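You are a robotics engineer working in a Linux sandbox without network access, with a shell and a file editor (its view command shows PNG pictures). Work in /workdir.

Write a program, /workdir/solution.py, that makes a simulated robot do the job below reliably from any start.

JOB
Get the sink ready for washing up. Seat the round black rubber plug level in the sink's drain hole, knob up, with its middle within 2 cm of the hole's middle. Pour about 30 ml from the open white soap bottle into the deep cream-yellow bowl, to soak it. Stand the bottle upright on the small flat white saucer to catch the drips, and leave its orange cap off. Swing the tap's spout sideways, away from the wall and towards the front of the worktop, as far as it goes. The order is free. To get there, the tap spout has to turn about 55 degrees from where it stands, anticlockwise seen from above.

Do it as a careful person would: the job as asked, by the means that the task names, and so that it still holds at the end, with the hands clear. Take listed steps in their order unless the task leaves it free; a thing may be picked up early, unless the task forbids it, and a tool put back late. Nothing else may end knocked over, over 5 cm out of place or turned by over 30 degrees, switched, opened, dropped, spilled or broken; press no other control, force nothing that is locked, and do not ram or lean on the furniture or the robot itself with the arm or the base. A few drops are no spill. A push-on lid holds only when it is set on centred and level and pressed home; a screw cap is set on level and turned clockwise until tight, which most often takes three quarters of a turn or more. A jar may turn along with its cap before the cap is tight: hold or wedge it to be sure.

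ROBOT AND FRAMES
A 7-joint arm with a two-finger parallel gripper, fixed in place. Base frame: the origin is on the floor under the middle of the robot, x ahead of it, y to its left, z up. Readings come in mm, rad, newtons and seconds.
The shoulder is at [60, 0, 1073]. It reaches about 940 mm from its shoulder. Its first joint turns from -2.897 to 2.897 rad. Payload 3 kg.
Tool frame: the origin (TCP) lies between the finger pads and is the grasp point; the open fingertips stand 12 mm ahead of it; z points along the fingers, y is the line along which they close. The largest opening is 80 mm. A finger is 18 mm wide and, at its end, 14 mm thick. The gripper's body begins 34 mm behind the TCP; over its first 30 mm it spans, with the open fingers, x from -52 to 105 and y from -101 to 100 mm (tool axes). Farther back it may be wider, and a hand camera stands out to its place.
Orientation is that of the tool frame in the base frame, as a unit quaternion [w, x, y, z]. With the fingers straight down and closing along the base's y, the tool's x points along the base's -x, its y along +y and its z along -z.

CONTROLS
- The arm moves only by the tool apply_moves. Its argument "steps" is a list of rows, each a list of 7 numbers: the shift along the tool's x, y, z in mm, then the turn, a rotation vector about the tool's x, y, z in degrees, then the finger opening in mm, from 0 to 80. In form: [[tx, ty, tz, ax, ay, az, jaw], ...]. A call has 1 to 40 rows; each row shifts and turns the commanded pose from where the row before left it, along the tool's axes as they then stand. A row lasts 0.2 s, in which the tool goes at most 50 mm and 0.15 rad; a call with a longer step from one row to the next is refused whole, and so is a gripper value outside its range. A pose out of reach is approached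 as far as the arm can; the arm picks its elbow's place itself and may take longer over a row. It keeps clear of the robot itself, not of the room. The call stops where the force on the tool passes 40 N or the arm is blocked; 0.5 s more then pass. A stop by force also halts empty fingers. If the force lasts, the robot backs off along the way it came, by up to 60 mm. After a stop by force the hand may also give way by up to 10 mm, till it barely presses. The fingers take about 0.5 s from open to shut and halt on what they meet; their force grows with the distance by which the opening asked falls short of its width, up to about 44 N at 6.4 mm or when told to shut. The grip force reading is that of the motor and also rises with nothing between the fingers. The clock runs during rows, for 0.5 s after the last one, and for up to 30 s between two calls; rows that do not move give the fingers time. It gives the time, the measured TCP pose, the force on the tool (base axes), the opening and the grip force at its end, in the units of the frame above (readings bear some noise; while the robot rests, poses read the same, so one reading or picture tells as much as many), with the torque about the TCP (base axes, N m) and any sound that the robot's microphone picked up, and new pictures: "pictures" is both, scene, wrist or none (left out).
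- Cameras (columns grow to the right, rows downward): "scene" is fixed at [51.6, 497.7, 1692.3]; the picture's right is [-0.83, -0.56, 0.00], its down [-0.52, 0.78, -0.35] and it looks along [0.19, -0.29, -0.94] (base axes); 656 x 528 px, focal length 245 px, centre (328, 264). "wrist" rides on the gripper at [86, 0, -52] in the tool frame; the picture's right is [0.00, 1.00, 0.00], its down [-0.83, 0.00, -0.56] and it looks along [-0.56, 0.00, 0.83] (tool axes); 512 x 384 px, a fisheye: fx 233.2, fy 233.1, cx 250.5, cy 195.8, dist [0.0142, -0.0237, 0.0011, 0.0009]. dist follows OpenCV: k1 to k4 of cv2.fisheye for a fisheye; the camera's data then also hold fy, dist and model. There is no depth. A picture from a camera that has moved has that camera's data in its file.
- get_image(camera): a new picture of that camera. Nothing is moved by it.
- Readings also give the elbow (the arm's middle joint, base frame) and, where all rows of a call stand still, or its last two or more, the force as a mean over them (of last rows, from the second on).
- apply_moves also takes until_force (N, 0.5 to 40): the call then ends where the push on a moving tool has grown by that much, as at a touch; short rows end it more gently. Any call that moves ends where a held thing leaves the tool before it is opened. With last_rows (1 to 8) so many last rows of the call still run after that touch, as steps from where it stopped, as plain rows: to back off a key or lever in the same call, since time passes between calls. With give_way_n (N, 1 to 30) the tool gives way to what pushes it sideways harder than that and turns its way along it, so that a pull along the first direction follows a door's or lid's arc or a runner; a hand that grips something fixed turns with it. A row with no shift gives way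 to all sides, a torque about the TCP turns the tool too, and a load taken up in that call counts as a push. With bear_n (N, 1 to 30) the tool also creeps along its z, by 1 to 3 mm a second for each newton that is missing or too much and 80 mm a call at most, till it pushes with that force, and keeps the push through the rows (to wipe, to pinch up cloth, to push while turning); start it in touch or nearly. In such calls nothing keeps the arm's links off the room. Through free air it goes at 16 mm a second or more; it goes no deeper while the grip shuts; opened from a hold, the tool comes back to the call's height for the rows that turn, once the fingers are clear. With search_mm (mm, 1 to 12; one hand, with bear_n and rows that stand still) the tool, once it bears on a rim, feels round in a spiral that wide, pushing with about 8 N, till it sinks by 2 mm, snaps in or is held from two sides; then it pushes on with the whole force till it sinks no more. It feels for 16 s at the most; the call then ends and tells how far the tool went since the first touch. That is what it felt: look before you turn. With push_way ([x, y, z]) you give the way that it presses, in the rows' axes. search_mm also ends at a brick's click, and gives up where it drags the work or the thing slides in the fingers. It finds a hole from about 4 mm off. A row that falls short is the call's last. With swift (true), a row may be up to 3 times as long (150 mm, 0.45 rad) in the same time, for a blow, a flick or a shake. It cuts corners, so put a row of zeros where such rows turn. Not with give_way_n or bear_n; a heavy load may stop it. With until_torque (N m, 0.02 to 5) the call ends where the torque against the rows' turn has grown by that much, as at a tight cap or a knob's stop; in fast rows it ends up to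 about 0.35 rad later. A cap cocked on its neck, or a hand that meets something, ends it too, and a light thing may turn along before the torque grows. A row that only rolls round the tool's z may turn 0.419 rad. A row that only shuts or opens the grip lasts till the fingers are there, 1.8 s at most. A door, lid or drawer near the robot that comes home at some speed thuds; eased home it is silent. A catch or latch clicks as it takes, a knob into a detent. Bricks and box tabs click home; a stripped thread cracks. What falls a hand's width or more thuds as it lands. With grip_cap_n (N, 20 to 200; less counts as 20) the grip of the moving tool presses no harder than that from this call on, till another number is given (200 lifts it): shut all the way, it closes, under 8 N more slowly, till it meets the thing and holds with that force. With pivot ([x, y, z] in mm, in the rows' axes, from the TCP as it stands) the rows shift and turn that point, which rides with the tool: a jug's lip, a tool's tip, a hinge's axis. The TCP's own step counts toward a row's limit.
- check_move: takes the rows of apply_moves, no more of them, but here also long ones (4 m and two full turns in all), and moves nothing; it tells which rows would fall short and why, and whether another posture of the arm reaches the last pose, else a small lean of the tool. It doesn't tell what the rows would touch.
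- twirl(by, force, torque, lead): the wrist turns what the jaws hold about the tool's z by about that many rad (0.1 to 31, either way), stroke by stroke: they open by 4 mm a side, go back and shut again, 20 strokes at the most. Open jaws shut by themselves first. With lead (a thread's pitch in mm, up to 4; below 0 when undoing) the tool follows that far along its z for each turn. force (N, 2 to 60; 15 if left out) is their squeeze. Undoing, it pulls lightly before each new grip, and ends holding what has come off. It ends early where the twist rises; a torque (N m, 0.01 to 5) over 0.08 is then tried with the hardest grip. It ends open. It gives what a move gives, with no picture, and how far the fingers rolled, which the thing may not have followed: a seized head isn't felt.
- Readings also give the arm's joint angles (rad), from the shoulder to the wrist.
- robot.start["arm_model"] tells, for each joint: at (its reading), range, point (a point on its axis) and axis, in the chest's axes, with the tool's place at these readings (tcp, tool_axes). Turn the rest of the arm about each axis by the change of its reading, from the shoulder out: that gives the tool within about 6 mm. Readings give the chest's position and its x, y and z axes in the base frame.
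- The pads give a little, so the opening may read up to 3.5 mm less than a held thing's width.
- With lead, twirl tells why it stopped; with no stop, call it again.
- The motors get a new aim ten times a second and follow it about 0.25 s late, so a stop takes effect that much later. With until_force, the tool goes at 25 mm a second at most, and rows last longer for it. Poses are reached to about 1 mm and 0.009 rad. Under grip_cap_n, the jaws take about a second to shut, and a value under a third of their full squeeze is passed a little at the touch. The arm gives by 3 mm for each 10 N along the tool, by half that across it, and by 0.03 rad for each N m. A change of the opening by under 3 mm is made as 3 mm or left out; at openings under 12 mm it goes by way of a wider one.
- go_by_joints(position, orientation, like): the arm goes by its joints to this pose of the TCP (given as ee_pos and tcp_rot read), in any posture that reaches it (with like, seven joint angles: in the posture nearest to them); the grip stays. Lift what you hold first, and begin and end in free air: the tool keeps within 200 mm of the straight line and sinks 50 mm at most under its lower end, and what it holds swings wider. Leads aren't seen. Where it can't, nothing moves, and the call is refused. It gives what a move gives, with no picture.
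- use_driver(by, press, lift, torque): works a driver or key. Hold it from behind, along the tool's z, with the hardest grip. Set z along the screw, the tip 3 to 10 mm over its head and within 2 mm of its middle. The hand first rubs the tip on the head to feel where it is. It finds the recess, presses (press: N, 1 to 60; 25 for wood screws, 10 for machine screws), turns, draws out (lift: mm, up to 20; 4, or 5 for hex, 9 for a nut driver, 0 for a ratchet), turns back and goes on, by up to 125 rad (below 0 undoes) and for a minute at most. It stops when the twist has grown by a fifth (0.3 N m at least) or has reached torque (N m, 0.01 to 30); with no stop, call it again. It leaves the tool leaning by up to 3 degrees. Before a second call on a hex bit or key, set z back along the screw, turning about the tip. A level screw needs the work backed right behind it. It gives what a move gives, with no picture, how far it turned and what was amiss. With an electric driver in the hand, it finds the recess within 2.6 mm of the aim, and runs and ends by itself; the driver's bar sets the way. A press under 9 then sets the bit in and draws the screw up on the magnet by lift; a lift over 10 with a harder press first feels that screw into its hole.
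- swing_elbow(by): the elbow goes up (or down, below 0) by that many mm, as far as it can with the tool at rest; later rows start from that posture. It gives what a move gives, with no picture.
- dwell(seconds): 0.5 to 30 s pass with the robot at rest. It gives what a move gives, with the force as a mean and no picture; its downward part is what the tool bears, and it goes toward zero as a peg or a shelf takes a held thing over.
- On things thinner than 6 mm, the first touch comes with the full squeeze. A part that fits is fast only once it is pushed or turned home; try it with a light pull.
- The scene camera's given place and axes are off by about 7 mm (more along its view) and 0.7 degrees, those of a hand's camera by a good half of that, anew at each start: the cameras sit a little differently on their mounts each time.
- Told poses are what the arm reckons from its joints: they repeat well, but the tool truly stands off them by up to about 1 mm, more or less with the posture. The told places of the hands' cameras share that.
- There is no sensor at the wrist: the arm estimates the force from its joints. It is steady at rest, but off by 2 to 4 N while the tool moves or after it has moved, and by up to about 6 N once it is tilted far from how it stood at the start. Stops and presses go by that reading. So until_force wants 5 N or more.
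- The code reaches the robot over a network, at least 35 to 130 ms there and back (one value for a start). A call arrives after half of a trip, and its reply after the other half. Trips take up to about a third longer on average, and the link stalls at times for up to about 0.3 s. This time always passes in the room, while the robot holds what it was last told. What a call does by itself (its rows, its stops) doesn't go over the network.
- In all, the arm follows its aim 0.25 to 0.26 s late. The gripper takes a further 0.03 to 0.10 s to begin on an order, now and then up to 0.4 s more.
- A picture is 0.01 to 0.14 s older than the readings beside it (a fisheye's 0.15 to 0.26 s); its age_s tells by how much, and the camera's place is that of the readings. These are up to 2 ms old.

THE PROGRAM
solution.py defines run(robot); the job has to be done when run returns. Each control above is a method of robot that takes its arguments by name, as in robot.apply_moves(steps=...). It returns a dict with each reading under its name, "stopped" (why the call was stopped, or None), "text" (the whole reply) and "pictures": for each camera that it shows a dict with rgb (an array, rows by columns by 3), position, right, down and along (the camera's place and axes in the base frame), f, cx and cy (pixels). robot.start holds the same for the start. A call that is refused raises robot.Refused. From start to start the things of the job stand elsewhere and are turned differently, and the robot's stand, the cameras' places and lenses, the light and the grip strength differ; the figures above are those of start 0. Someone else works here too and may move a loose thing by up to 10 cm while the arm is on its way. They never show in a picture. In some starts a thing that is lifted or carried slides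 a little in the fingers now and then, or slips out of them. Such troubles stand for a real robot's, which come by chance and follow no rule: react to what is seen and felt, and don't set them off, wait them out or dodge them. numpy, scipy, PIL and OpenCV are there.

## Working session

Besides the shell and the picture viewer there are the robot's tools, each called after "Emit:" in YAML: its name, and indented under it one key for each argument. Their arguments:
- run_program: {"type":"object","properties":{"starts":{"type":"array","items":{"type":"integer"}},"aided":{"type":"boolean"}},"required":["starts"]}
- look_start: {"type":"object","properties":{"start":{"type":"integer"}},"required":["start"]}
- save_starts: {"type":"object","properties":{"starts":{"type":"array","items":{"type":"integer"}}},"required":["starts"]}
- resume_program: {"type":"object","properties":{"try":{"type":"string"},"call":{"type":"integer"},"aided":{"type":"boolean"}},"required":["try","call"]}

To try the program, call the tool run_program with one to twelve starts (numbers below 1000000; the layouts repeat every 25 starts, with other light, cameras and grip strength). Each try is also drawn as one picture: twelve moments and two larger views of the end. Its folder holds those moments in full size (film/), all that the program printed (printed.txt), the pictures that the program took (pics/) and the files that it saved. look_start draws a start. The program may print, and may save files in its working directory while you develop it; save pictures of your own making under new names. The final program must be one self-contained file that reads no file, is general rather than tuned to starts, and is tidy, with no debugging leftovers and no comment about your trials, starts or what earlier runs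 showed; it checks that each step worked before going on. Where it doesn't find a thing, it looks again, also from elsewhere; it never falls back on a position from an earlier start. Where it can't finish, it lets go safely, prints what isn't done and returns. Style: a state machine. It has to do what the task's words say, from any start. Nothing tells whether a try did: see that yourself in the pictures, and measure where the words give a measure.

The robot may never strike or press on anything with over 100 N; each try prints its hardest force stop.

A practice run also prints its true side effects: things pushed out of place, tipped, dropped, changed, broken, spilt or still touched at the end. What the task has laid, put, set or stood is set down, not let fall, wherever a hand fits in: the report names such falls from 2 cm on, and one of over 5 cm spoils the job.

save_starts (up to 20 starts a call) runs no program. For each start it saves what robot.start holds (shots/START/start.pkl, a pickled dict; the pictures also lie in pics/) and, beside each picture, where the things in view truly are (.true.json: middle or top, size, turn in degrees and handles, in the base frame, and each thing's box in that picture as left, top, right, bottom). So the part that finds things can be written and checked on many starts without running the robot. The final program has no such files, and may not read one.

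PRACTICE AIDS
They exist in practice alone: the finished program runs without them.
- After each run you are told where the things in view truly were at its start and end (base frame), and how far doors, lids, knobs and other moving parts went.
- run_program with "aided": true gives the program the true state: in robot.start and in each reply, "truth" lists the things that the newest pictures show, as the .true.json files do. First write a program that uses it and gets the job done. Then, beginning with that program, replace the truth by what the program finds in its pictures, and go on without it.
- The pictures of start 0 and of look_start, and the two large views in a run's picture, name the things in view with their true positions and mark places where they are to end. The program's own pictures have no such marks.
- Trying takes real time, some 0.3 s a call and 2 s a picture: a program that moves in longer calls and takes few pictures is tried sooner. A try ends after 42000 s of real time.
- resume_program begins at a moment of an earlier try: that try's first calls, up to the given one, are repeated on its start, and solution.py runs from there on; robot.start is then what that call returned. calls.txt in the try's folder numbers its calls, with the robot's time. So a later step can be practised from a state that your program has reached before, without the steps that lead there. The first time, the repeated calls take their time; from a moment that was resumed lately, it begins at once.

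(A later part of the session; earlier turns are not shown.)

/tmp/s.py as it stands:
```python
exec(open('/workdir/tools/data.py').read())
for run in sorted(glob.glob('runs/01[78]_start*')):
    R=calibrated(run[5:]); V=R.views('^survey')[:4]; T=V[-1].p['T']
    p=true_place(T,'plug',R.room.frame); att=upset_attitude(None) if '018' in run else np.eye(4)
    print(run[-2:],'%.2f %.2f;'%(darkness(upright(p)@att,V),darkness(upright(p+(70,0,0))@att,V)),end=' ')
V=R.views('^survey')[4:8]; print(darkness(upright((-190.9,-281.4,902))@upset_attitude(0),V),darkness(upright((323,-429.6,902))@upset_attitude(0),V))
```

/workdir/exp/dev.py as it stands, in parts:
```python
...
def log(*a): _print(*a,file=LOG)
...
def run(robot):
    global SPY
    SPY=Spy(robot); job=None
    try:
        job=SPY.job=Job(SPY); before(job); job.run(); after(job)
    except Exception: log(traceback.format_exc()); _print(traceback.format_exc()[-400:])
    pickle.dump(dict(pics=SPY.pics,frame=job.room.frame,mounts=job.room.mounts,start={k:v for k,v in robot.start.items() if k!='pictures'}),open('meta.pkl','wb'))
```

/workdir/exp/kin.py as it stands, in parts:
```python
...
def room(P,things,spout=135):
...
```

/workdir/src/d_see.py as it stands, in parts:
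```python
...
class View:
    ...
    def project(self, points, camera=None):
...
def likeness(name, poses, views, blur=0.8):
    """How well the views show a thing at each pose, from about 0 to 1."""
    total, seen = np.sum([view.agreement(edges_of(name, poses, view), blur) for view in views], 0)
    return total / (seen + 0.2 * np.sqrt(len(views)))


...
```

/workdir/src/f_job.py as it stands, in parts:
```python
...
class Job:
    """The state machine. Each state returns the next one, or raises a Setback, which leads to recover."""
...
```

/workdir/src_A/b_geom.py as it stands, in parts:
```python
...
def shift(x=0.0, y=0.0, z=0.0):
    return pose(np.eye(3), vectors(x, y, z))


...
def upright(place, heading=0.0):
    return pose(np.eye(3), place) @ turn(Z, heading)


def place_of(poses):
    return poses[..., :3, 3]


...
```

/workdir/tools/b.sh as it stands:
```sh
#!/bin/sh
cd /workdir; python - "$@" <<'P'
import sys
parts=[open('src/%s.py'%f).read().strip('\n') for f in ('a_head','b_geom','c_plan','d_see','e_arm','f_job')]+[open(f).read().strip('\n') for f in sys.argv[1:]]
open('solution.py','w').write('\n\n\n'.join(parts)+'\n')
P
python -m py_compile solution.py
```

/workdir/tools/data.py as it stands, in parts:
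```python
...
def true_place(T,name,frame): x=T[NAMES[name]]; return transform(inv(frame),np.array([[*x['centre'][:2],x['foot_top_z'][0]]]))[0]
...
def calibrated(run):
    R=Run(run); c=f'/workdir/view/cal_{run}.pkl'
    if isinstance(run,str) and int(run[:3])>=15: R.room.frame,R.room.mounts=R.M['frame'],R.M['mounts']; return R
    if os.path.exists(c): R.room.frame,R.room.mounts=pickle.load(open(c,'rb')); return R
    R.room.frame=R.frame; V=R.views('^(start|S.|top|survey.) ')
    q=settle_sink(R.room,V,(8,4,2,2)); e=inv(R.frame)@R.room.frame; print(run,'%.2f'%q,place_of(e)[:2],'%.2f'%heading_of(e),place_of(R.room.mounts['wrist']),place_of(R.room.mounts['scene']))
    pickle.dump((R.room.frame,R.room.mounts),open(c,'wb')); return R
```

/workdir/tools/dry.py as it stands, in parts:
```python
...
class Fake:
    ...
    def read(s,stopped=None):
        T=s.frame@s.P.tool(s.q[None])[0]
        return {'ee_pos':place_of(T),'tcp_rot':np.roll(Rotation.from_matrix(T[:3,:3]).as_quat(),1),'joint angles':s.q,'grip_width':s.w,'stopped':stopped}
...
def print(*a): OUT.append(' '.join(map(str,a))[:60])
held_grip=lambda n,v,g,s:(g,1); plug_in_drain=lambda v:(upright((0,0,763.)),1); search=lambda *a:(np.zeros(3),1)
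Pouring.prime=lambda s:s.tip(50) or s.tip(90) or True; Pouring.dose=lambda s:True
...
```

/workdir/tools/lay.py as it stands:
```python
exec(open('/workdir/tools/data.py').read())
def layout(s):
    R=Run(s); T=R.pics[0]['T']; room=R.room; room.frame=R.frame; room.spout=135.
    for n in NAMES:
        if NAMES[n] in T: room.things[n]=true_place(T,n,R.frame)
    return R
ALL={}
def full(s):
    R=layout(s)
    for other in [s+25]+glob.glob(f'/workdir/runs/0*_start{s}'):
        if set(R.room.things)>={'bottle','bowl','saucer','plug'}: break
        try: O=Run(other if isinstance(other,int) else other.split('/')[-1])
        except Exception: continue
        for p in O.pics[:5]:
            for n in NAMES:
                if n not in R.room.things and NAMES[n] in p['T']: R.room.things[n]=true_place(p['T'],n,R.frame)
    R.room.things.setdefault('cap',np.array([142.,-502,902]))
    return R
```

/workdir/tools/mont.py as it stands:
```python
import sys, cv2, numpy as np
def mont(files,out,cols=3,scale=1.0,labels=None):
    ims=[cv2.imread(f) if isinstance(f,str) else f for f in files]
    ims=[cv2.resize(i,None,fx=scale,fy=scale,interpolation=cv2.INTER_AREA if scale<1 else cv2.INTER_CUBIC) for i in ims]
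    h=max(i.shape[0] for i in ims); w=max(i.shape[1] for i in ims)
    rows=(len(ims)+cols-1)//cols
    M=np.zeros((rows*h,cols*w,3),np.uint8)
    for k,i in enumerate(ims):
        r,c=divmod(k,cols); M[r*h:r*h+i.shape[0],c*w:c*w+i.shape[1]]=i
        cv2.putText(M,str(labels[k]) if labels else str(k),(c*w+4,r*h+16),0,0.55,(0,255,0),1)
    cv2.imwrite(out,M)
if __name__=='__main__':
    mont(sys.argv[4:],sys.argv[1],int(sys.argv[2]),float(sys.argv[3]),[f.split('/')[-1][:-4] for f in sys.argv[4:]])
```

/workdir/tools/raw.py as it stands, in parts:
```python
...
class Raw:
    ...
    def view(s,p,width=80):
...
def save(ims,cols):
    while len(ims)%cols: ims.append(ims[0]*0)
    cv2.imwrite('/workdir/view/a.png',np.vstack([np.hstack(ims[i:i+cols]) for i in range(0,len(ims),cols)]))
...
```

View /workdir/runs/025_start105/film.png

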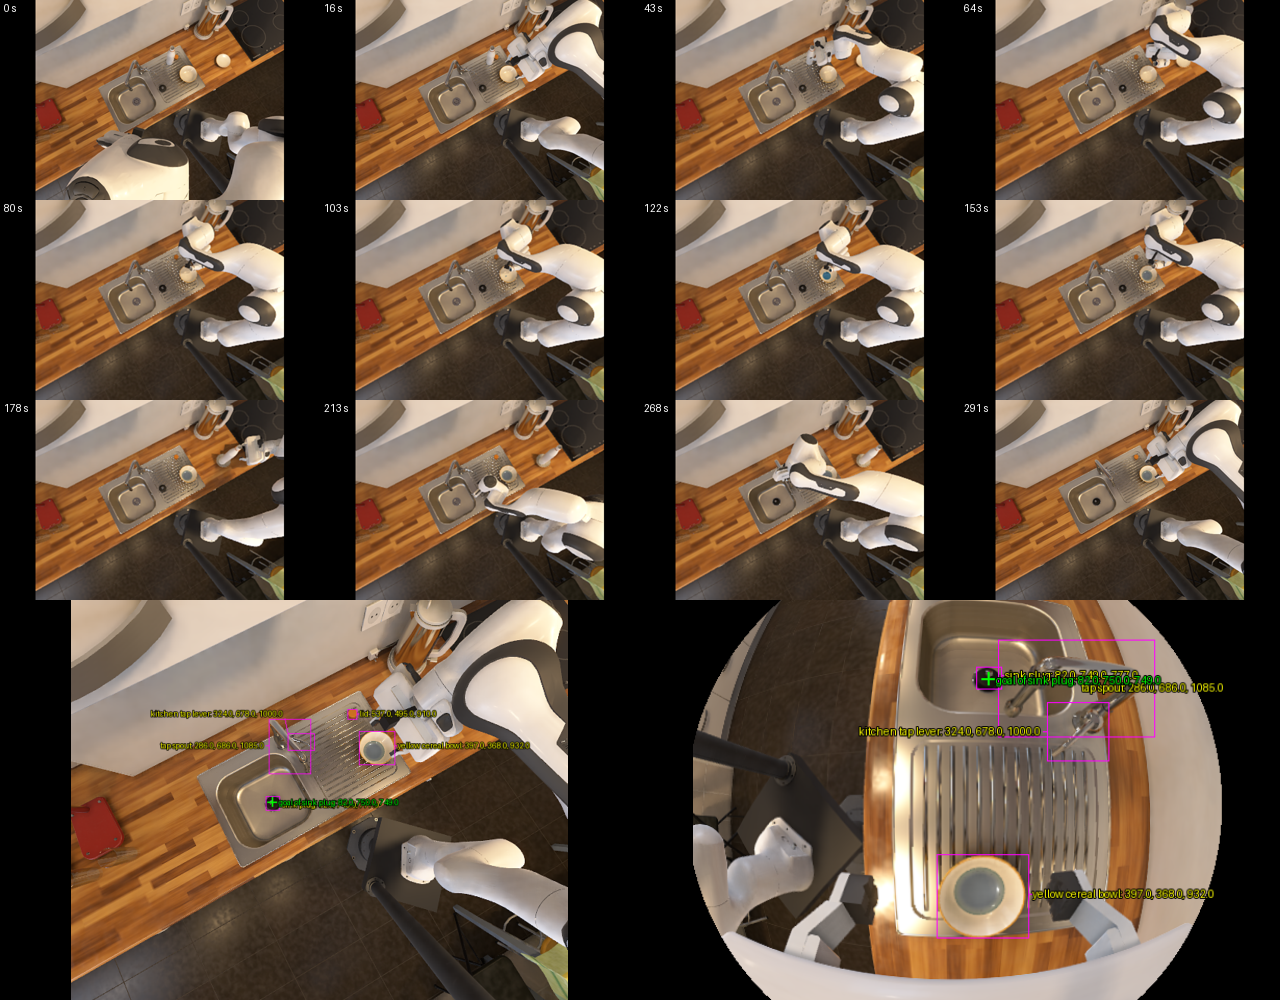

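```bash
cd /workdir && export OMP_NUM_THREADS=1 OPENBLAS_NUM_THREADS=1 && sed -i 's/plug_in_drain=lambda v:(upright((0,0,763.)),1);/plug_in_drain=lambda v,b:(upright((0,0,763.)),1); knob_at_drain=lambda v:np.zeros(2); darkness=lambda *a:1; chrome_is_black=lambda v:False;/' tools/dry.py && tools/b.sh && awk 'length>120' solution.py; python -m pyflakes solution.py 2>&1 | head; (timeout 500 python tools/dry.py 0 1 2 & timeout 500 python tools/dry.py 10 11 12; wait); cat exp/x_level.py
```

```text
python3.13: No module named pyflakes
10 BODY 14 KNOB 12 | {'joints': (56, 'survey'), 'rows': (15, 'seat_plug')} far -200 t 152 cpu 15 | All done.
11 BODY 14 KNOB 7 | {'joints': (56, 'survey'), 'rows': (21, 'seat_plug')} far -183 t 127 cpu 14 | All done.
12 BODY 14 KNOB 25 | {'joints': (55, 'survey'), 'rows': (9, 'seat_plug')} far -170 t 137 cpu 12 | All done.
0 BODY 14 KNOB 24 | {'joints': (56, 'survey'), 'rows': (15, 'seat_plug')} far -170 t 150 cpu 15 | All done.
1 BODY 14 KNOB 12 | {'joints': (56, 'survey'), 'rows': (15, 'seat_plug')} far -209 t 150 cpu 14 | All done.
2 BODY 14 KNOB_ASLANT 8 KNOB 7 | {'joints': (56, 'survey'), 'rows': (20, 'close_in')} far -170 t 166 cpu 23 | All done.
def level(job,tag):
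    arm,P=job.arm,job.planner; b=job.things['bottle']; cam=np.array([87.4,0.5,-52.6])
    def at(h,dz,dx=0): R=turn(Z,h)@lean(45,180); return pose(R[...,:3,:3],b+(188+dz)*Z-R[...,:3,:3]@cam)@shift(y=dx)
    keys=stack([at(HEADINGS,150),at(HEADINGS,35)]); q,w=P.postures(keys[:,0],8); cost,_=P.follow(q,interpolate(keys[w],30,15),80,'bottle',lenient=False); cost+=norm((q-arm.joints)*P.EFFORT,axis=1)
    if not np.isfinite(cost).any() or cost.min()>15: log('NO LEVEL'); return
    k=cost.argmin(); h=HEADINGS[w[k]]; arm.grip(80); SPY.tag=tag; arm.travel(q[k])
    for dz,dx in ((90,0),(35,0),(35,-5),(35,5)):
        arm.go([at(h,dz,dx)],20); SPY.tag=tag+' %d'%dz; v=arm.look()
        if dz>50: job.refind('bottle',[v],130); b=job.things['bottle']
    arm.go([at(h,150)])
_choose=Job.choose; DONE=[]
def choose(self):
    if not DONE and 'bottle' in self.things: DONE.append(1); level(self,'levelA')
    return _choose(self)
Job.choose=choose
def after(job):
    job.goal=None
    if 'bottle' in job.things: level(job,'levelB')
```

```bash
cd /workdir && cat > exp/x_tip.py <<'E'
OFF=[]
_lower2=Job.lower
def lower2(self,over):
    if OFF and self.name=='plug' and over[2,3]<800:
        d=OFF.pop(); log('OFFSET',d); over=shift(*d)@over
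    return _lower2(self,over)
Job.lower=lower2
def after(job):
    if not job.seated: return
    log('SECOND PART'); a=np.random.default_rng(int(abs(job.robot.start['ee_pos'][0])*10)).uniform(0,6.28)
    OFF.append((9*np.cos(a),9*np.sin(a)))
    job.seated=False; job.tries=dict.fromkeys(job.tries,0)
    job.find_sink=lambda:job.choose
    job.run()
E
tools/b.sh exp/dev.py exp/x_tip.py
```

```text
(no output)
```

Emit:
run_program:
  starts: [35,102,110,108]
  aided: true

```text
start 35: the program ran to its end; ended at 561 s after 404 calls; force stops 0; side effects: none; picture: runs/026_start35/film.png
truly, at the start (base frame, mm): sink plug middle [284.0, 414.0, 915.0], turned 125.0 degrees; kitchen sink bowl top [153.0, 679.0, 749.0], turned -135.0 degrees; dish soap bottle middle [542.0, 508.0, 996.0], turned 103.0 degrees; yellow cereal bowl middle [458.0, 317.0, 932.0], turned -63.0 degrees; saucer middle [591.0, 52.0, 912.0], turned -26.0 degrees; tap spout middle [324.0, 678.0, 1085.0], turned to 20.0 degrees (shut -10.0, open 75.0)
truly, at the end (base frame, mm): sink plug middle [154.0, 681.0, 776.0], turned -139.0 degrees; kitchen sink bowl top [153.0, 679.0, 749.0], turned -135.0 degrees; dish soap bottle middle [586.0, 58.0, 1002.0], turned 105.0 degrees; yellow cereal bowl middle [458.0, 317.0, 932.0], turned -62.0 degrees; saucer middle [591.0, 52.0, 912.0], turned -26.0 degrees; tap spout middle [357.0, 615.0, 1085.0], turned to 75.0 degrees (shut -10.0, open 75.0); kitchen tap lever middle [395.0, 607.0, 1000.0], turned to -0.0 degrees (shut 0.0, open 28.0); lid middle [608.0, 424.0, 910.0], turned -135.0 degrees
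truly, parts that move: tap spout turns from -10 (shut) to 75 (open) degrees: 20 at the start, 19.7 to 75 on the way, 75 at the end; kitchen tap lever turns from 0 (shut) to 28 (open) degrees: -0 at the start, -0 to -0 on the way, -0 at the end; kettle lid turns from 0 (shut) to 80 (open) degrees: -0 at the start, -0 to -0 on the way, -0 at the end; kettle switch turns from 0 (shut) to 14 (open) degrees: 0 at the start, 0 to 0 on the way, 0 at the end; sink cupboard door turns from 0 (shut) to 95 (open) degrees: 0 at the start, 0 to 0 on the way, 0 at the end
Poured about 31 ml.
All done.
Once more: the plug has tipped in the drain.
All done.

start 102: the program ran to its end; ended at 951 s after 598 calls; force stops 0; side effects: none; picture: runs/026_start102/film.png
truly, at the start (base frame, mm): sink plug middle [432.0, 532.0, 915.0], turned 61.0 degrees; kitchen sink bowl top [223.0, 679.0, 749.0], turned -135.0 degrees; dish soap bottle middle [573.0, 521.0, 996.0], turned 51.0 degrees; yellow cereal bowl middle [431.0, 303.0, 932.0], turned 162.0 degrees; saucer middle [669.0, 33.0, 912.0], turned 152.0 degrees; tap spout middle [395.0, 678.0, 1085.0], turned to 20.0 degrees (shut -10.0, open 75.0)
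truly, at the end (base frame, mm): sink plug middle [226.0, 695.0, 773.0], turned 99.0 degrees; kitchen sink bowl top [223.0, 679.0, 749.0], turned -135.0 degrees; dish soap bottle middle [666.0, 33.0, 1002.0], turned 34.0 degrees; yellow cereal bowl middle [431.0, 303.0, 932.0], turned 162.0 degrees; saucer middle [669.0, 33.0, 912.0], turned 152.0 degrees; tap spout middle [427.0, 615.0, 1085.0], turned to 75.0 degrees (shut -10.0, open 75.0); kitchen tap lever middle [465.0, 607.0, 1000.0], turned to -0.0 degrees (shut 0.0, open 28.0); lid middle [679.0, 424.0, 910.0], turned -135.0 degrees
truly, parts that move: tap spout turns from -10 (shut) to 75 (open) degrees: 20 at the start, 19.4 to 75 on the way, 75 at the end; kitchen tap lever turns from 0 (shut) to 28 (open) degrees: -0 at the start, -0 to -0 on the way, -0 at the end; kettle lid turns from 0 (shut) to 80 (open) degrees: -0 at the start, -0 to -0 on the way, -0 at the end; kettle switch turns from 0 (shut) to 14 (open) degrees: 0 at the start, 0 to 0 on the way, 0 at the end; sink wall cupboard flap turns from 0 (shut) to 88 (open) degrees: 0 at the start, 0 to 0 on the way, 0 at the end; dishwasher program dial turns from 0 (shut) to 240 (open) degrees: 0 at the start, 0 to 0 on the way, 0 at the end
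Poured about 31 ml.
Once more: the plug has been moved.
plan_grasp: no grasp of the plug is in reach
Once more: the plug has been moved.
Once more: the plug has been moved.
All done.
Once more: the plug has been moved.
Once more: the plug has tipped in the drain.
grasp: the fingers have shut to 0 mm, which is not on the plug
grasp: the fingers have shut to 0 mm, which is not on the plug
grasp: the fingers have shut to 0 mm, which is not on the plug
grasp: the fingers have shut to 0 mm, which is not on the plug
close_in: the plug is no longer where it was
Not done: seating the plug

start 110: the program ran to its end; ended at 604 s after 377 calls; force stops 0; side effects: none; picture: runs/026_start110/film.png
truly, at the start (base frame, mm): sink plug middle [284.0, 414.0, 915.0], turned 125.0 degrees; kitchen sink bowl top [153.0, 679.0, 749.0], turned -135.0 degrees; dish soap bottle middle [542.0, 508.0, 996.0], turned 103.0 degrees; yellow cereal bowl middle [458.0, 317.0, 932.0], turned -63.0 degrees; saucer middle [591.0, 52.0, 912.0], turned -26.0 degrees; tap spout middle [324.0, 678.0, 1085.0], turned to 20.0 degrees (shut -10.0, open 75.0)
truly, at the end (base frame, mm): sink plug middle [284.0, 414.0, 915.0], turned 125.0 degrees; kitchen sink bowl top [153.0, 679.0, 749.0], turned -135.0 degrees; dish soap bottle middle [588.0, 54.0, 1002.0], turned 117.0 degrees; yellow cereal bowl middle [458.0, 317.0, 932.0], turned -62.0 degrees; saucer middle [591.0, 52.0, 912.0], turned -26.0 degrees; tap spout middle [357.0, 615.0, 1085.0], turned to 75.0 degrees (shut -10.0, open 75.0); kitchen tap lever middle [395.0, 607.0, 1000.0], turned to -0.0 degrees (shut 0.0, open 28.0); lid middle [608.0, 424.0, 910.0], turned -135.0 degrees
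truly, parts that move: tap spout turns from -10 (shut) to 75 (open) degrees: 20 at the start, 19.3 to 75 on the way, 75 at the end; kitchen tap lever turns from 0 (shut) to 28 (open) degrees: -0 at the start, -0 to -0 on the way, -0 at the end; kettle lid turns from 0 (shut) to 80 (open) degrees: -0 at the start, -0 to -0 on the way, -0 at the end; kettle switch turns from 0 (shut) to 14 (open) degrees: 0 at the start, 0 to 0 on the way, 0 at the end
Poured about 32 ml.
close_in: the plug is no longer where it was
close_in: the plug is no longer where it was
close_in: the plug is no longer where it was
close_in: the plug is no longer where it was
close_in: the plug is no longer where it was
Once more: the plug has been moved.
Once more: the plug has been moved.
plan_grasp: no grasp of the plug is in reach
Not done: seating the plug

start 108: the program ran to its end; ended at 573 s after 425 calls; force stops 0; side effects: none; picture: runs/026_start108/film.png
truly, at the start (base frame, mm): sink plug middle [660.0, 424.0, 915.0], turned -76.0 degrees; kitchen sink bowl top [435.0, 537.0, 749.0], turned -135.0 degrees; dish soap bottle middle [759.0, 316.0, 996.0], turned -5.0 degrees; yellow cereal bowl middle [645.0, 231.0, 932.0], turned 48.0 degrees; saucer middle [831.0, -3.0, 912.0], turned 131.0 degrees; tap spout middle [607.0, 537.0, 1085.0], turned to 20.0 degrees (shut -10.0, open 75.0)
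truly, at the end (base frame, mm): sink plug middle [435.0, 537.0, 776.0], turned -126.0 degrees; kitchen sink bowl top [435.0, 537.0, 749.0], turned -135.0 degrees; dish soap bottle middle [824.0, 1.0, 1002.0], turned -30.0 degrees; yellow cereal bowl middle [645.0, 231.0, 932.0], turned 48.0 degrees; saucer middle [831.0, -3.0, 912.0], turned 131.0 degrees; tap spout middle [639.0, 474.0, 1085.0], turned to 75.0 degrees (shut -10.0, open 75.0); kitchen tap lever middle [677.0, 466.0, 1000.0], turned to -0.0 degrees (shut 0.0, open 28.0); lid middle [891.0, 283.0, 910.0], turned -135.0 degrees
truly, parts that move: tap spout turns from -10 (shut) to 75 (open) degrees: 20 at the start, 19.7 to 75 on the way, 75 at the end; kitchen tap lever turns from 0 (shut) to 28 (open) degrees: -0 at the start, -0 to -0 on the way, -0 at the end; kettle lid turns from 0 (shut) to 80 (open) degrees: -0 at the start, -0 to -0 on the way, -0 at the end; kettle switch turns from 0 (shut) to 14 (open) degrees: 0 at the start, 0 to 0 on the way, 0 at the end
Poured about 31 ml.
All done.
Once more: the plug has tipped in the drain.
All done.
```

```bash
cd /workdir && grep -n -E "STATE|PLAN|PRINT|search (plug|black|drain)|plug_in_drain|knob_at|chrome|TOUCH plug|OFFSET|SECOND" runs/026_start110/log.txt | awk -F: '$1>0' | cut -c1-200 | sed -n '1,200p' | grep -v -E "STATE (choose|recover)" | awk 'NR<=12 || /plug/' | head -90
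```

```text
2:STATE find_sink None
7:STATE survey None
19:   chrome_is_black True
26:   plug_in_drain [ -0.2  10.4 763. ] tilt 29.9/0.00 true [ -94.3 -278.   902. ] 0
27:   search plug 2 [ -93.9 -279.1  902. ] 0.82 true [ -94.3 -278.   902. ]
28:   search plug 2 [  1.2  -3.1 749. ] 0.65 true [ -94.3 -278.   902. ]
33:STATE plan_grasp soap {'bowl': [-38, -471, 902], 'saucer': [-133, -750, 900], 'bottle': [154, -397, 902], 'cap': [141, -500, 902], 'plug': [-94, -279, 902]} 133.5
35:PLAN BY_BODY 60.0 13.8 [ 0.9  0.  -0.3] roll -1.0
36:STATE close_in soap
53:STATE grasp soap
63:STATE pour soap
227:PRINT Poured about 32 ml.
258:STATE plan_grasp plug {'bowl': [-38, -471, 902], 'saucer': [-133, -753, 900], 'bottle': [-134, -752, 908], 'cap': [141, -500, 902], 'plug': [-94, -279, 902]} 133.5
261:STATE close_in plug
270:   search plug 1 [-112.1 -257.   902. ] 0.33 true [ -94.3 -278.   902. ]
274:   search plug 2 [ -12.5 -396.6  902. ] 0.43 true [ -94.3 -278.   902. ]
276:PRINT close_in: the plug is no longer where it was
297:   plug_in_drain [ -0.3  10.7 763. ] tilt 30.4/0.00 true [ -94.3 -278.   902. ] 0
298:   search plug 2 [ -93.9 -279.2  902. ] 0.82 true [ -94.3 -278.   902. ]
299:   search plug 2 [  1.5  -2.7 749. ] 0.66 true [ -94.3 -278.   902. ]
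304:STATE plan_grasp plug {'bowl': [-37, -472, 902], 'saucer': [-133, -750, 900], 'bottle': [-132, -747, 908], 'cap': [140, -500, 902], 'plug': [-94, -279, 902]} 133.5
307:STATE close_in plug
313:   search plug 1 [ -95.1 -276.7  902. ] 0.35 true [ -94.3 -278.   902. ]
316:   search plug 1 [ -72.1 -255.8  902. ] 0.28 true [ -94.3 -278.   902. ]
320:   search plug 2 [ -12.2 -398.4  902. ] 0.43 true [ -94.3 -278.   902. ]
322:PRINT close_in: the plug is no longer where it was
343:   plug_in_drain [  8.3  -2.1 763. ] tilt 22.0/0.38 true [ -94.3 -278.   902. ] 0
344:   search plug 2 [ -93.6 -279.1  902. ] 0.82 true [ -94.3 -278.   902. ]
345:   search plug 2 [  1.5  -2.8 749. ] 0.71 true [ -94.3 -278.   902. ]
350:STATE plan_grasp plug {'bowl': [-37, -472, 902], 'saucer': [-133, -750, 900], 'bottle': [-133, -747, 908], 'cap': [141, -500, 902], 'plug': [-94, -279, 902]} 133.5
353:STATE close_in plug
360:   search plug 1 [-116.1 -258.1  902. ] 0.32 true [ -94.3 -278.   902. ]
364:   search plug 2 [   9.9 -202.6  902. ] 0.42 true [ -94.3 -278.   902. ]
366:PRINT close_in: the plug is no longer where it was
387:   plug_in_drain [  2.4   0.  763. ] tilt 9.2/0.28 true [ -94.3 -278.   902. ] 0
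388:   search plug 2 [ -94.  -279.3  902. ] 0.82 true [ -94.3 -278.   902. ]
389:   search plug 2 [  1.8  -2.6 749. ] 0.67 true [ -94.3 -278.   902. ]
394:STATE plan_grasp plug {'bowl': [-37, -472, 902], 'saucer': [-133, -749, 900], 'bottle': [-132, -747, 908], 'cap': [140, -500, 902], 'plug': [-94, -279, 902]} 133.5
397:STATE close_in plug
403:   search plug 1 [ -94.5 -275.6  902. ] 0.35 true [ -94.3 -278.   902. ]
406:   search plug 1 [ -81.6 -256.3  902. ] 0.30 true [ -94.3 -278.   902. ]
410:   search plug 2 [ -12.3 -394.   902. ] 0.41 true [ -94.3 -278.   902. ]
412:PRINT close_in: the plug is no longer where it was
432:   plug_in_drain [  1.6   9.1 763. ] tilt 31.6/0.00 true [ -94.3 -278.   902. ] 0
433:   search plug 2 [ -94.  -279.6  902. ] 0.81 true [ -94.3 -278.   902. ]
434:   search plug 2 [ -1.9  -2.1 749. ] 0.66 true [ -94.3 -278.   902. ]
439:STATE plan_grasp plug {'bowl': [-37, -472, 902], 'saucer': [-134, -750, 900], 'bottle': [-132, -747, 908], 'cap': [140, -499, 902], 'plug': [-94, -280, 902]} 133.5
442:STATE close_in plug
448:   search plug 1 [ -80.2 -297.9  902. ] 0.26 true [ -94.3 -278.   902. ]
452:   search plug 2 [  -6.4 -408.6  902. ] 0.40 true [ -94.3 -278.   902. ]
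454:PRINT close_in: the plug is no longer where it was
476:   plug_in_drain [ -0.2   8.8 763. ] tilt 30.3/0.41 true [ -94.3 -278.   902. ] 0
477:   search plug 2 [ -94.  -279.1  902. ] 0.81 true [ -94.3 -278.   902. ]
478:   search plug 2 [  1.8  -2.7 749. ] 0.67 true [ -94.3 -278.   902. ]
483:STATE plan_grasp plug {'bowl': [-37, -472, 902], 'saucer': [-133, -750, 900], 'bottle': [-132, -747, 908], 'cap': [141, -499, 902], 'plug': [-94, -279, 902]} 133.5
486:STATE close_in plug
492:   search plug 1 [ -95.3 -276.2  902. ] 0.34 true [ -94.3 -278.   902. ]
495:   search plug 1 [ -81.5 -256.5  902. ] 0.39 true [ -94.3 -278.   902. ]
499:   search plug 2 [ -11.7 -395.9  902. ] 0.49 true [ -94.3 -278.   902. ]
500:PRINT Once more: the plug has been moved.
502:STATE plan_grasp plug {'bowl': [-37, -472, 902], 'saucer': [-133, -750, 900], 'bottle': [-132, -747, 908], 'cap': [141, -499, 902], 'plug': [-12, -396, 902]} 133.5
505:STATE close_in plug
511:   search plug 1 [  12.6 -400.4  902. ] 0.39 true [ -94.3 -278.   902. ]
515:   search plug 2 [ -37.1 -482.8  902. ] 0.56 true [ -94.3 -278.   902. ]
516:PRINT Once more: the plug has been moved.
518:STATE plan_grasp plug {'bowl': [-37, -472, 902], 'saucer': [-133, -750, 900], 'bottle': [-132, -747, 908], 'cap': [141, -499, 902], 'plug': [-37, -483, 902]} 133.5
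521:PRINT plan_grasp: no grasp of the plug is in reach
545:   plug_in_drain [  0.1  11.2 763. ] tilt 30.2/0.00 true [ -94.3 -278.   902. ] 0
546:   search plug 2 [ -93.8 -278.9  902. ] 0.81 true [ -94.3 -278.   902. ]
547:   search plug 2 [  1.8  -2.6 749. ] 0.69 true [ -94.3 -278.   902. ]
569:STATE survey plug
588:   plug_in_drain [  0.1  11.7 763. ] tilt 29.6/0.00 true [ -94.3 -278.   902. ] 0
589:   search plug 2 [ -94.  -279.1  902. ] 0.82 true [ -94.3 -278.   902. ]
590:   search plug 2 [ -3.8  -0.8 749. ] 0.58 true [ -94.3 -278.   902. ]
595:PRINT Not done: seating the plug
```

```bash
cd /workdir && cat tools/data.py tools/raw.py | cut -c1-260
```

```text
import sys,pickle,glob,re,time; sys.path.insert(0,'/workdir/tools')
from mont import mont; import show, common
for f in ('a_head','b_geom','c_plan','d_see','e_arm'): exec(compile(open(f'/workdir/src/{f}.py').read(),f,'exec'))
np.set_printoptions(precision=1,suppress=True,linewidth=200)
NAMES={'bottle':'dish soap bottle','bowl':'yellow cereal bowl','saucer':'saucer','plug':'sink plug','cap':'lid'}
def true_frame(T): k=T['kitchen sink bowl']; return upright([*k['top'][:2],0],k['yaw']+180)
def true_place(T,name,frame): x=T[NAMES[name]]; return transform(inv(frame),np.array([[*x['centre'][:2],x['foot_top_z'][0]]]))[0]
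class Run:
    def __init__(s,run):
        s.run=run; s.room=Room((0,0,0))
        if isinstance(run,int):
            d,T=common.load(run); s.start=d; s.pics=[dict(p,cam=c,tag='start',tool=tool_in(d),q=d['joint angles'],width=d['grip_width'],T=T) for c,p in d['pictures'].items()]
        elif run.startswith('008'):
            D=pickle.load(open(f'/workdir/runs/{run}/pics.pkl','rb')); s.start=common.load(int(run[9:]))[0]
            s.pics=[dict(p,tool=tool_in(dict(ee_pos=p['ee'],tcp_rot=p['rot'])),width=80) for p in D['pics']]
            T={}
            for p in s.pics: T.update(p['T'] if isinstance(p['T'],dict) else {x['name']:x for x in p['T']}); p['T']=dict(T)
        else:
            M=s.M=show.pics(run); s.start=M['start']; s.pics=[p for p in M['pics'] if 'file' in p]
        s.frame=true_frame(s.pics[-1]['T']) if s.pics[-1]['T'] else s.M['frame']; s.planner=Planner(s.start,s.room)
        s.room.mast=pose(np.eye(3),[p for p in s.pics if p['cam']=='scene'][0]['position'])
    def view(s,p):
        if 'rgb' not in p: p['rgb']=cv2.imread(p['file'])[...,::-1].copy()
        tool=inv(s.room.frame)@p['tool']
        if p['cam']=='wrist': b=sight_balls(p['width']); balls=(transform(tool,b[:,:3]),b[:,3])
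        else: c,r=s.planner.balls(np.array([p['q']]),p['width']); balls=(c[0],r+12)
        v=View(p,s.room,p['tool'],balls); v.p=p; return v
    def views(s,rx): return [s.view(p) for p in s.pics if re.search(rx,p['tag']+' '+p['cam'])]
def draw(v,edges=(),scale=1,mask=True,crop=None):
    im=v.lens['rgb'][...,::-1].copy()
    if mask: im=(im*(0.45+0.55*v.clear[...,None])).astype('u1')
    im=cv2.resize(im,None,fx=scale,fy=scale,interpolation=cv2.INTER_CUBIC); allp=[]
    for layer,pts in edges:
        for u in v.project(pts).reshape(-1,2):
            u=(u+.5)*scale-.5
            if np.abs(u).max()<9000: cv2.circle(im,(int(round(u[0])),int(round(u[1]))),1 if scale>1 else 0,{'warm':(255,0,0),'light':(0,255,0),'red':(0,0,255)}[layer],-1); allp.append(u)
    if crop:
        c=(np.min(allp,0)+np.max(allp,0))/2; im=cv2.getRectSubPix(im,(crop,crop),(float(round(c[0])),float(round(c[1]))))
    return im
R8=[f'008_start{s}' for s in (0,3,5,7,9,10,13,15,17,18,19,21)]
R13=['010_start8']+[f'013_start{s}' for s in (4,6,11,13,20)]
import os
def calibrated(run):
    R=Run(run); c=f'/workdir/view/cal_{run}.pkl'
    if isinstance(run,str) and int(run[:3])>=15: R.room.frame,R.room.mounts=R.M['frame'],R.M['mounts']; return R
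    if os.path.exists(c): R.room.frame,R.room.mounts=pickle.load(open(c,'rb')); return R
    R.room.frame=R.frame; V=R.views('^(start|S.|top|survey.) ')
    q=settle_sink(R.room,V,(8,4,2,2)); e=inv(R.frame)@R.room.frame; print(run,'%.2f'%q,place_of(e)[:2],'%.2f'%heading_of(e),place_of(R.room.mounts['wrist']),place_of(R.room.mounts['scene']))
    pickle.dump((R.room.frame,R.room.mounts),open(c,'wb')); return R
"""loader for runs of the final build (no meta.pkl): Raw(run, sink_xy, sink_turn)"""
exec(open('/workdir/tools/data.py').read())
import json
class Raw:
    def __init__(s,run,xy,yaw,cal=True):
        s.room=Room((0,0,0)); s.true=upright([*xy,0],yaw+180); s.room.frame=s.true; s.pics=[]
        for f in sorted(glob.glob(f'/workdir/runs/{run}/pics/*.png')):
            p=json.load(open(f[:-3]+'json')); p.update(file=f,n=int(f.split('/')[-1][:3]),cam=f[-9:-4]); s.pics.append(p)
        s.by={p['n']:p for p in s.pics}
        if cal:
            k=[i for i,p in enumerate(s.pics) if p['cam']=='scene'][1]
            settle_sink(s.room,[s.view(p) for p in s.pics[:k+1]],(8,4,2,2))
    def view(s,p,width=80):
        p=s.by[p] if isinstance(p,int) else p
        if 'rgb' not in p: p['rgb']=cv2.imread(p['file'])[...,::-1].copy()
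        tool=np.eye(4); balls=(np.array([[0,0,-9000.]]),np.ones(1))
        if p['cam']=='wrist':
            cam=pose(np.transpose([p['right'],p['down'],p['along']]),p['position'])
            tool=cam@inv(pose(np.transpose([[0,1,0],[-.829,0,-.559],[-.559,0,.829]]),[86,0,-52]))
            b=sight_balls(width); balls=(transform(inv(s.room.frame)@tool,b[:,:3]),b[:,3])
        v=View(p,s.room,tool,balls); v.p=p; return v
    def place(s,xyz): return transform(inv(s.room.frame),np.array([xyz],float))[0]
    def list(s): return ' '.join('%d%s'%(p['n'],'S' if p['cam']=='scene' else '(%d,%d,%d)'%tuple(s.place(p['position'])/10)) for p in s.pics)
def sheet(R,ns,cols=4,scale=.6,crop=None):
    ims=[]
    for n in ns:
        im=cv2.resize(cv2.imread(R.by[n]['file']),(512,384)); im=cv2.resize(im,None,fx=scale,fy=scale,interpolation=cv2.INTER_AREA); cv2.putText(im,str(n),(3,16),0,.55,(0,255,0),2); ims.append(im)
    return ims
def save(ims,cols):
    while len(ims)%cols: ims.append(ims[0]*0)
    cv2.imwrite('/workdir/view/a.png',np.vstack([np.hstack(ims[i:i+cols]) for i in range(0,len(ims),cols)]))
SINK25={100:(223,608,-135),101:(223,608,-135),102:(223,679,-135),103:(638,122,-180),104:(223,537,-135),105:(82,750,-135),106:(588,372,-180),107:(608,-436,135),108:(435,537,-135),109:(638,72,180),110:(153,679,-135),111:(365,608,-135)}
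PLUG25={100:(419,446),101:(335,324),102:(432,532),103:(559,-175),104:(477,312),105:(242,533),106:(606,42),107:(318,-496),108:(660,424),109:(495,-288),110:(284,414),111:(429,313)}
def raw25(s): return Raw(f'025_start{s}',SINK25[s][:2],SINK25[s][2])
def surveys(R):
    G=[];cur=[]
    for p in R.pics[2:]:
        if p['cam']=='scene':
            if len(cur)>=2: G.append(cur[-3:]+[p])
            cur=[]
        elif R.place(p['position'])[2]>1215 and (not cur or norm(np.subtract(cur[-1]['position'],p['position']))>200): cur.append(p)
        else: cur=[]
    return G
```

```bash
cd /workdir && export OMP_NUM_THREADS=1 OPENBLAS_NUM_THREADS=1 && cat > /tmp/x1.py <<'E'
exec(open('/workdir/tools/raw.py').read())
ims=[]
for run in ('026_start110','026_start102','026_start35'):
    R=calibrated(run); k=0
    for p in R.pics:
        if p['tag']=='close_in' and p.get('name')=='plug' and p['cam']=='wrist':
            t=true_place(p['T'],'plug',R.room.frame)
            if t[2]<880: continue
            v=R.view(p); c=v.project(t[None])[0]
            im=cv2.imread(p['file']); d=norm(place_of(v.camera)-t); s=int(233*150/d)
            im=cv2.resize(cv2.getRectSubPix(im,(s,s),tuple(map(float,c))),(200,200),interpolation=cv2.INTER_CUBIC)
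            im=np.clip(im.astype(float)*1.5,0,255).astype('u1')
            cv2.putText(im,'%s n%d d%d %.2f'%(run[9:],p['n'],d,likeness('plug',upright(t),[v])),(3,14),0,.45,(0,255,0),1); ims.append(im); k+=1
            if k>=12: break
save(ims,6)
E
python /tmp/x1.py
```

```text
(no output)
```

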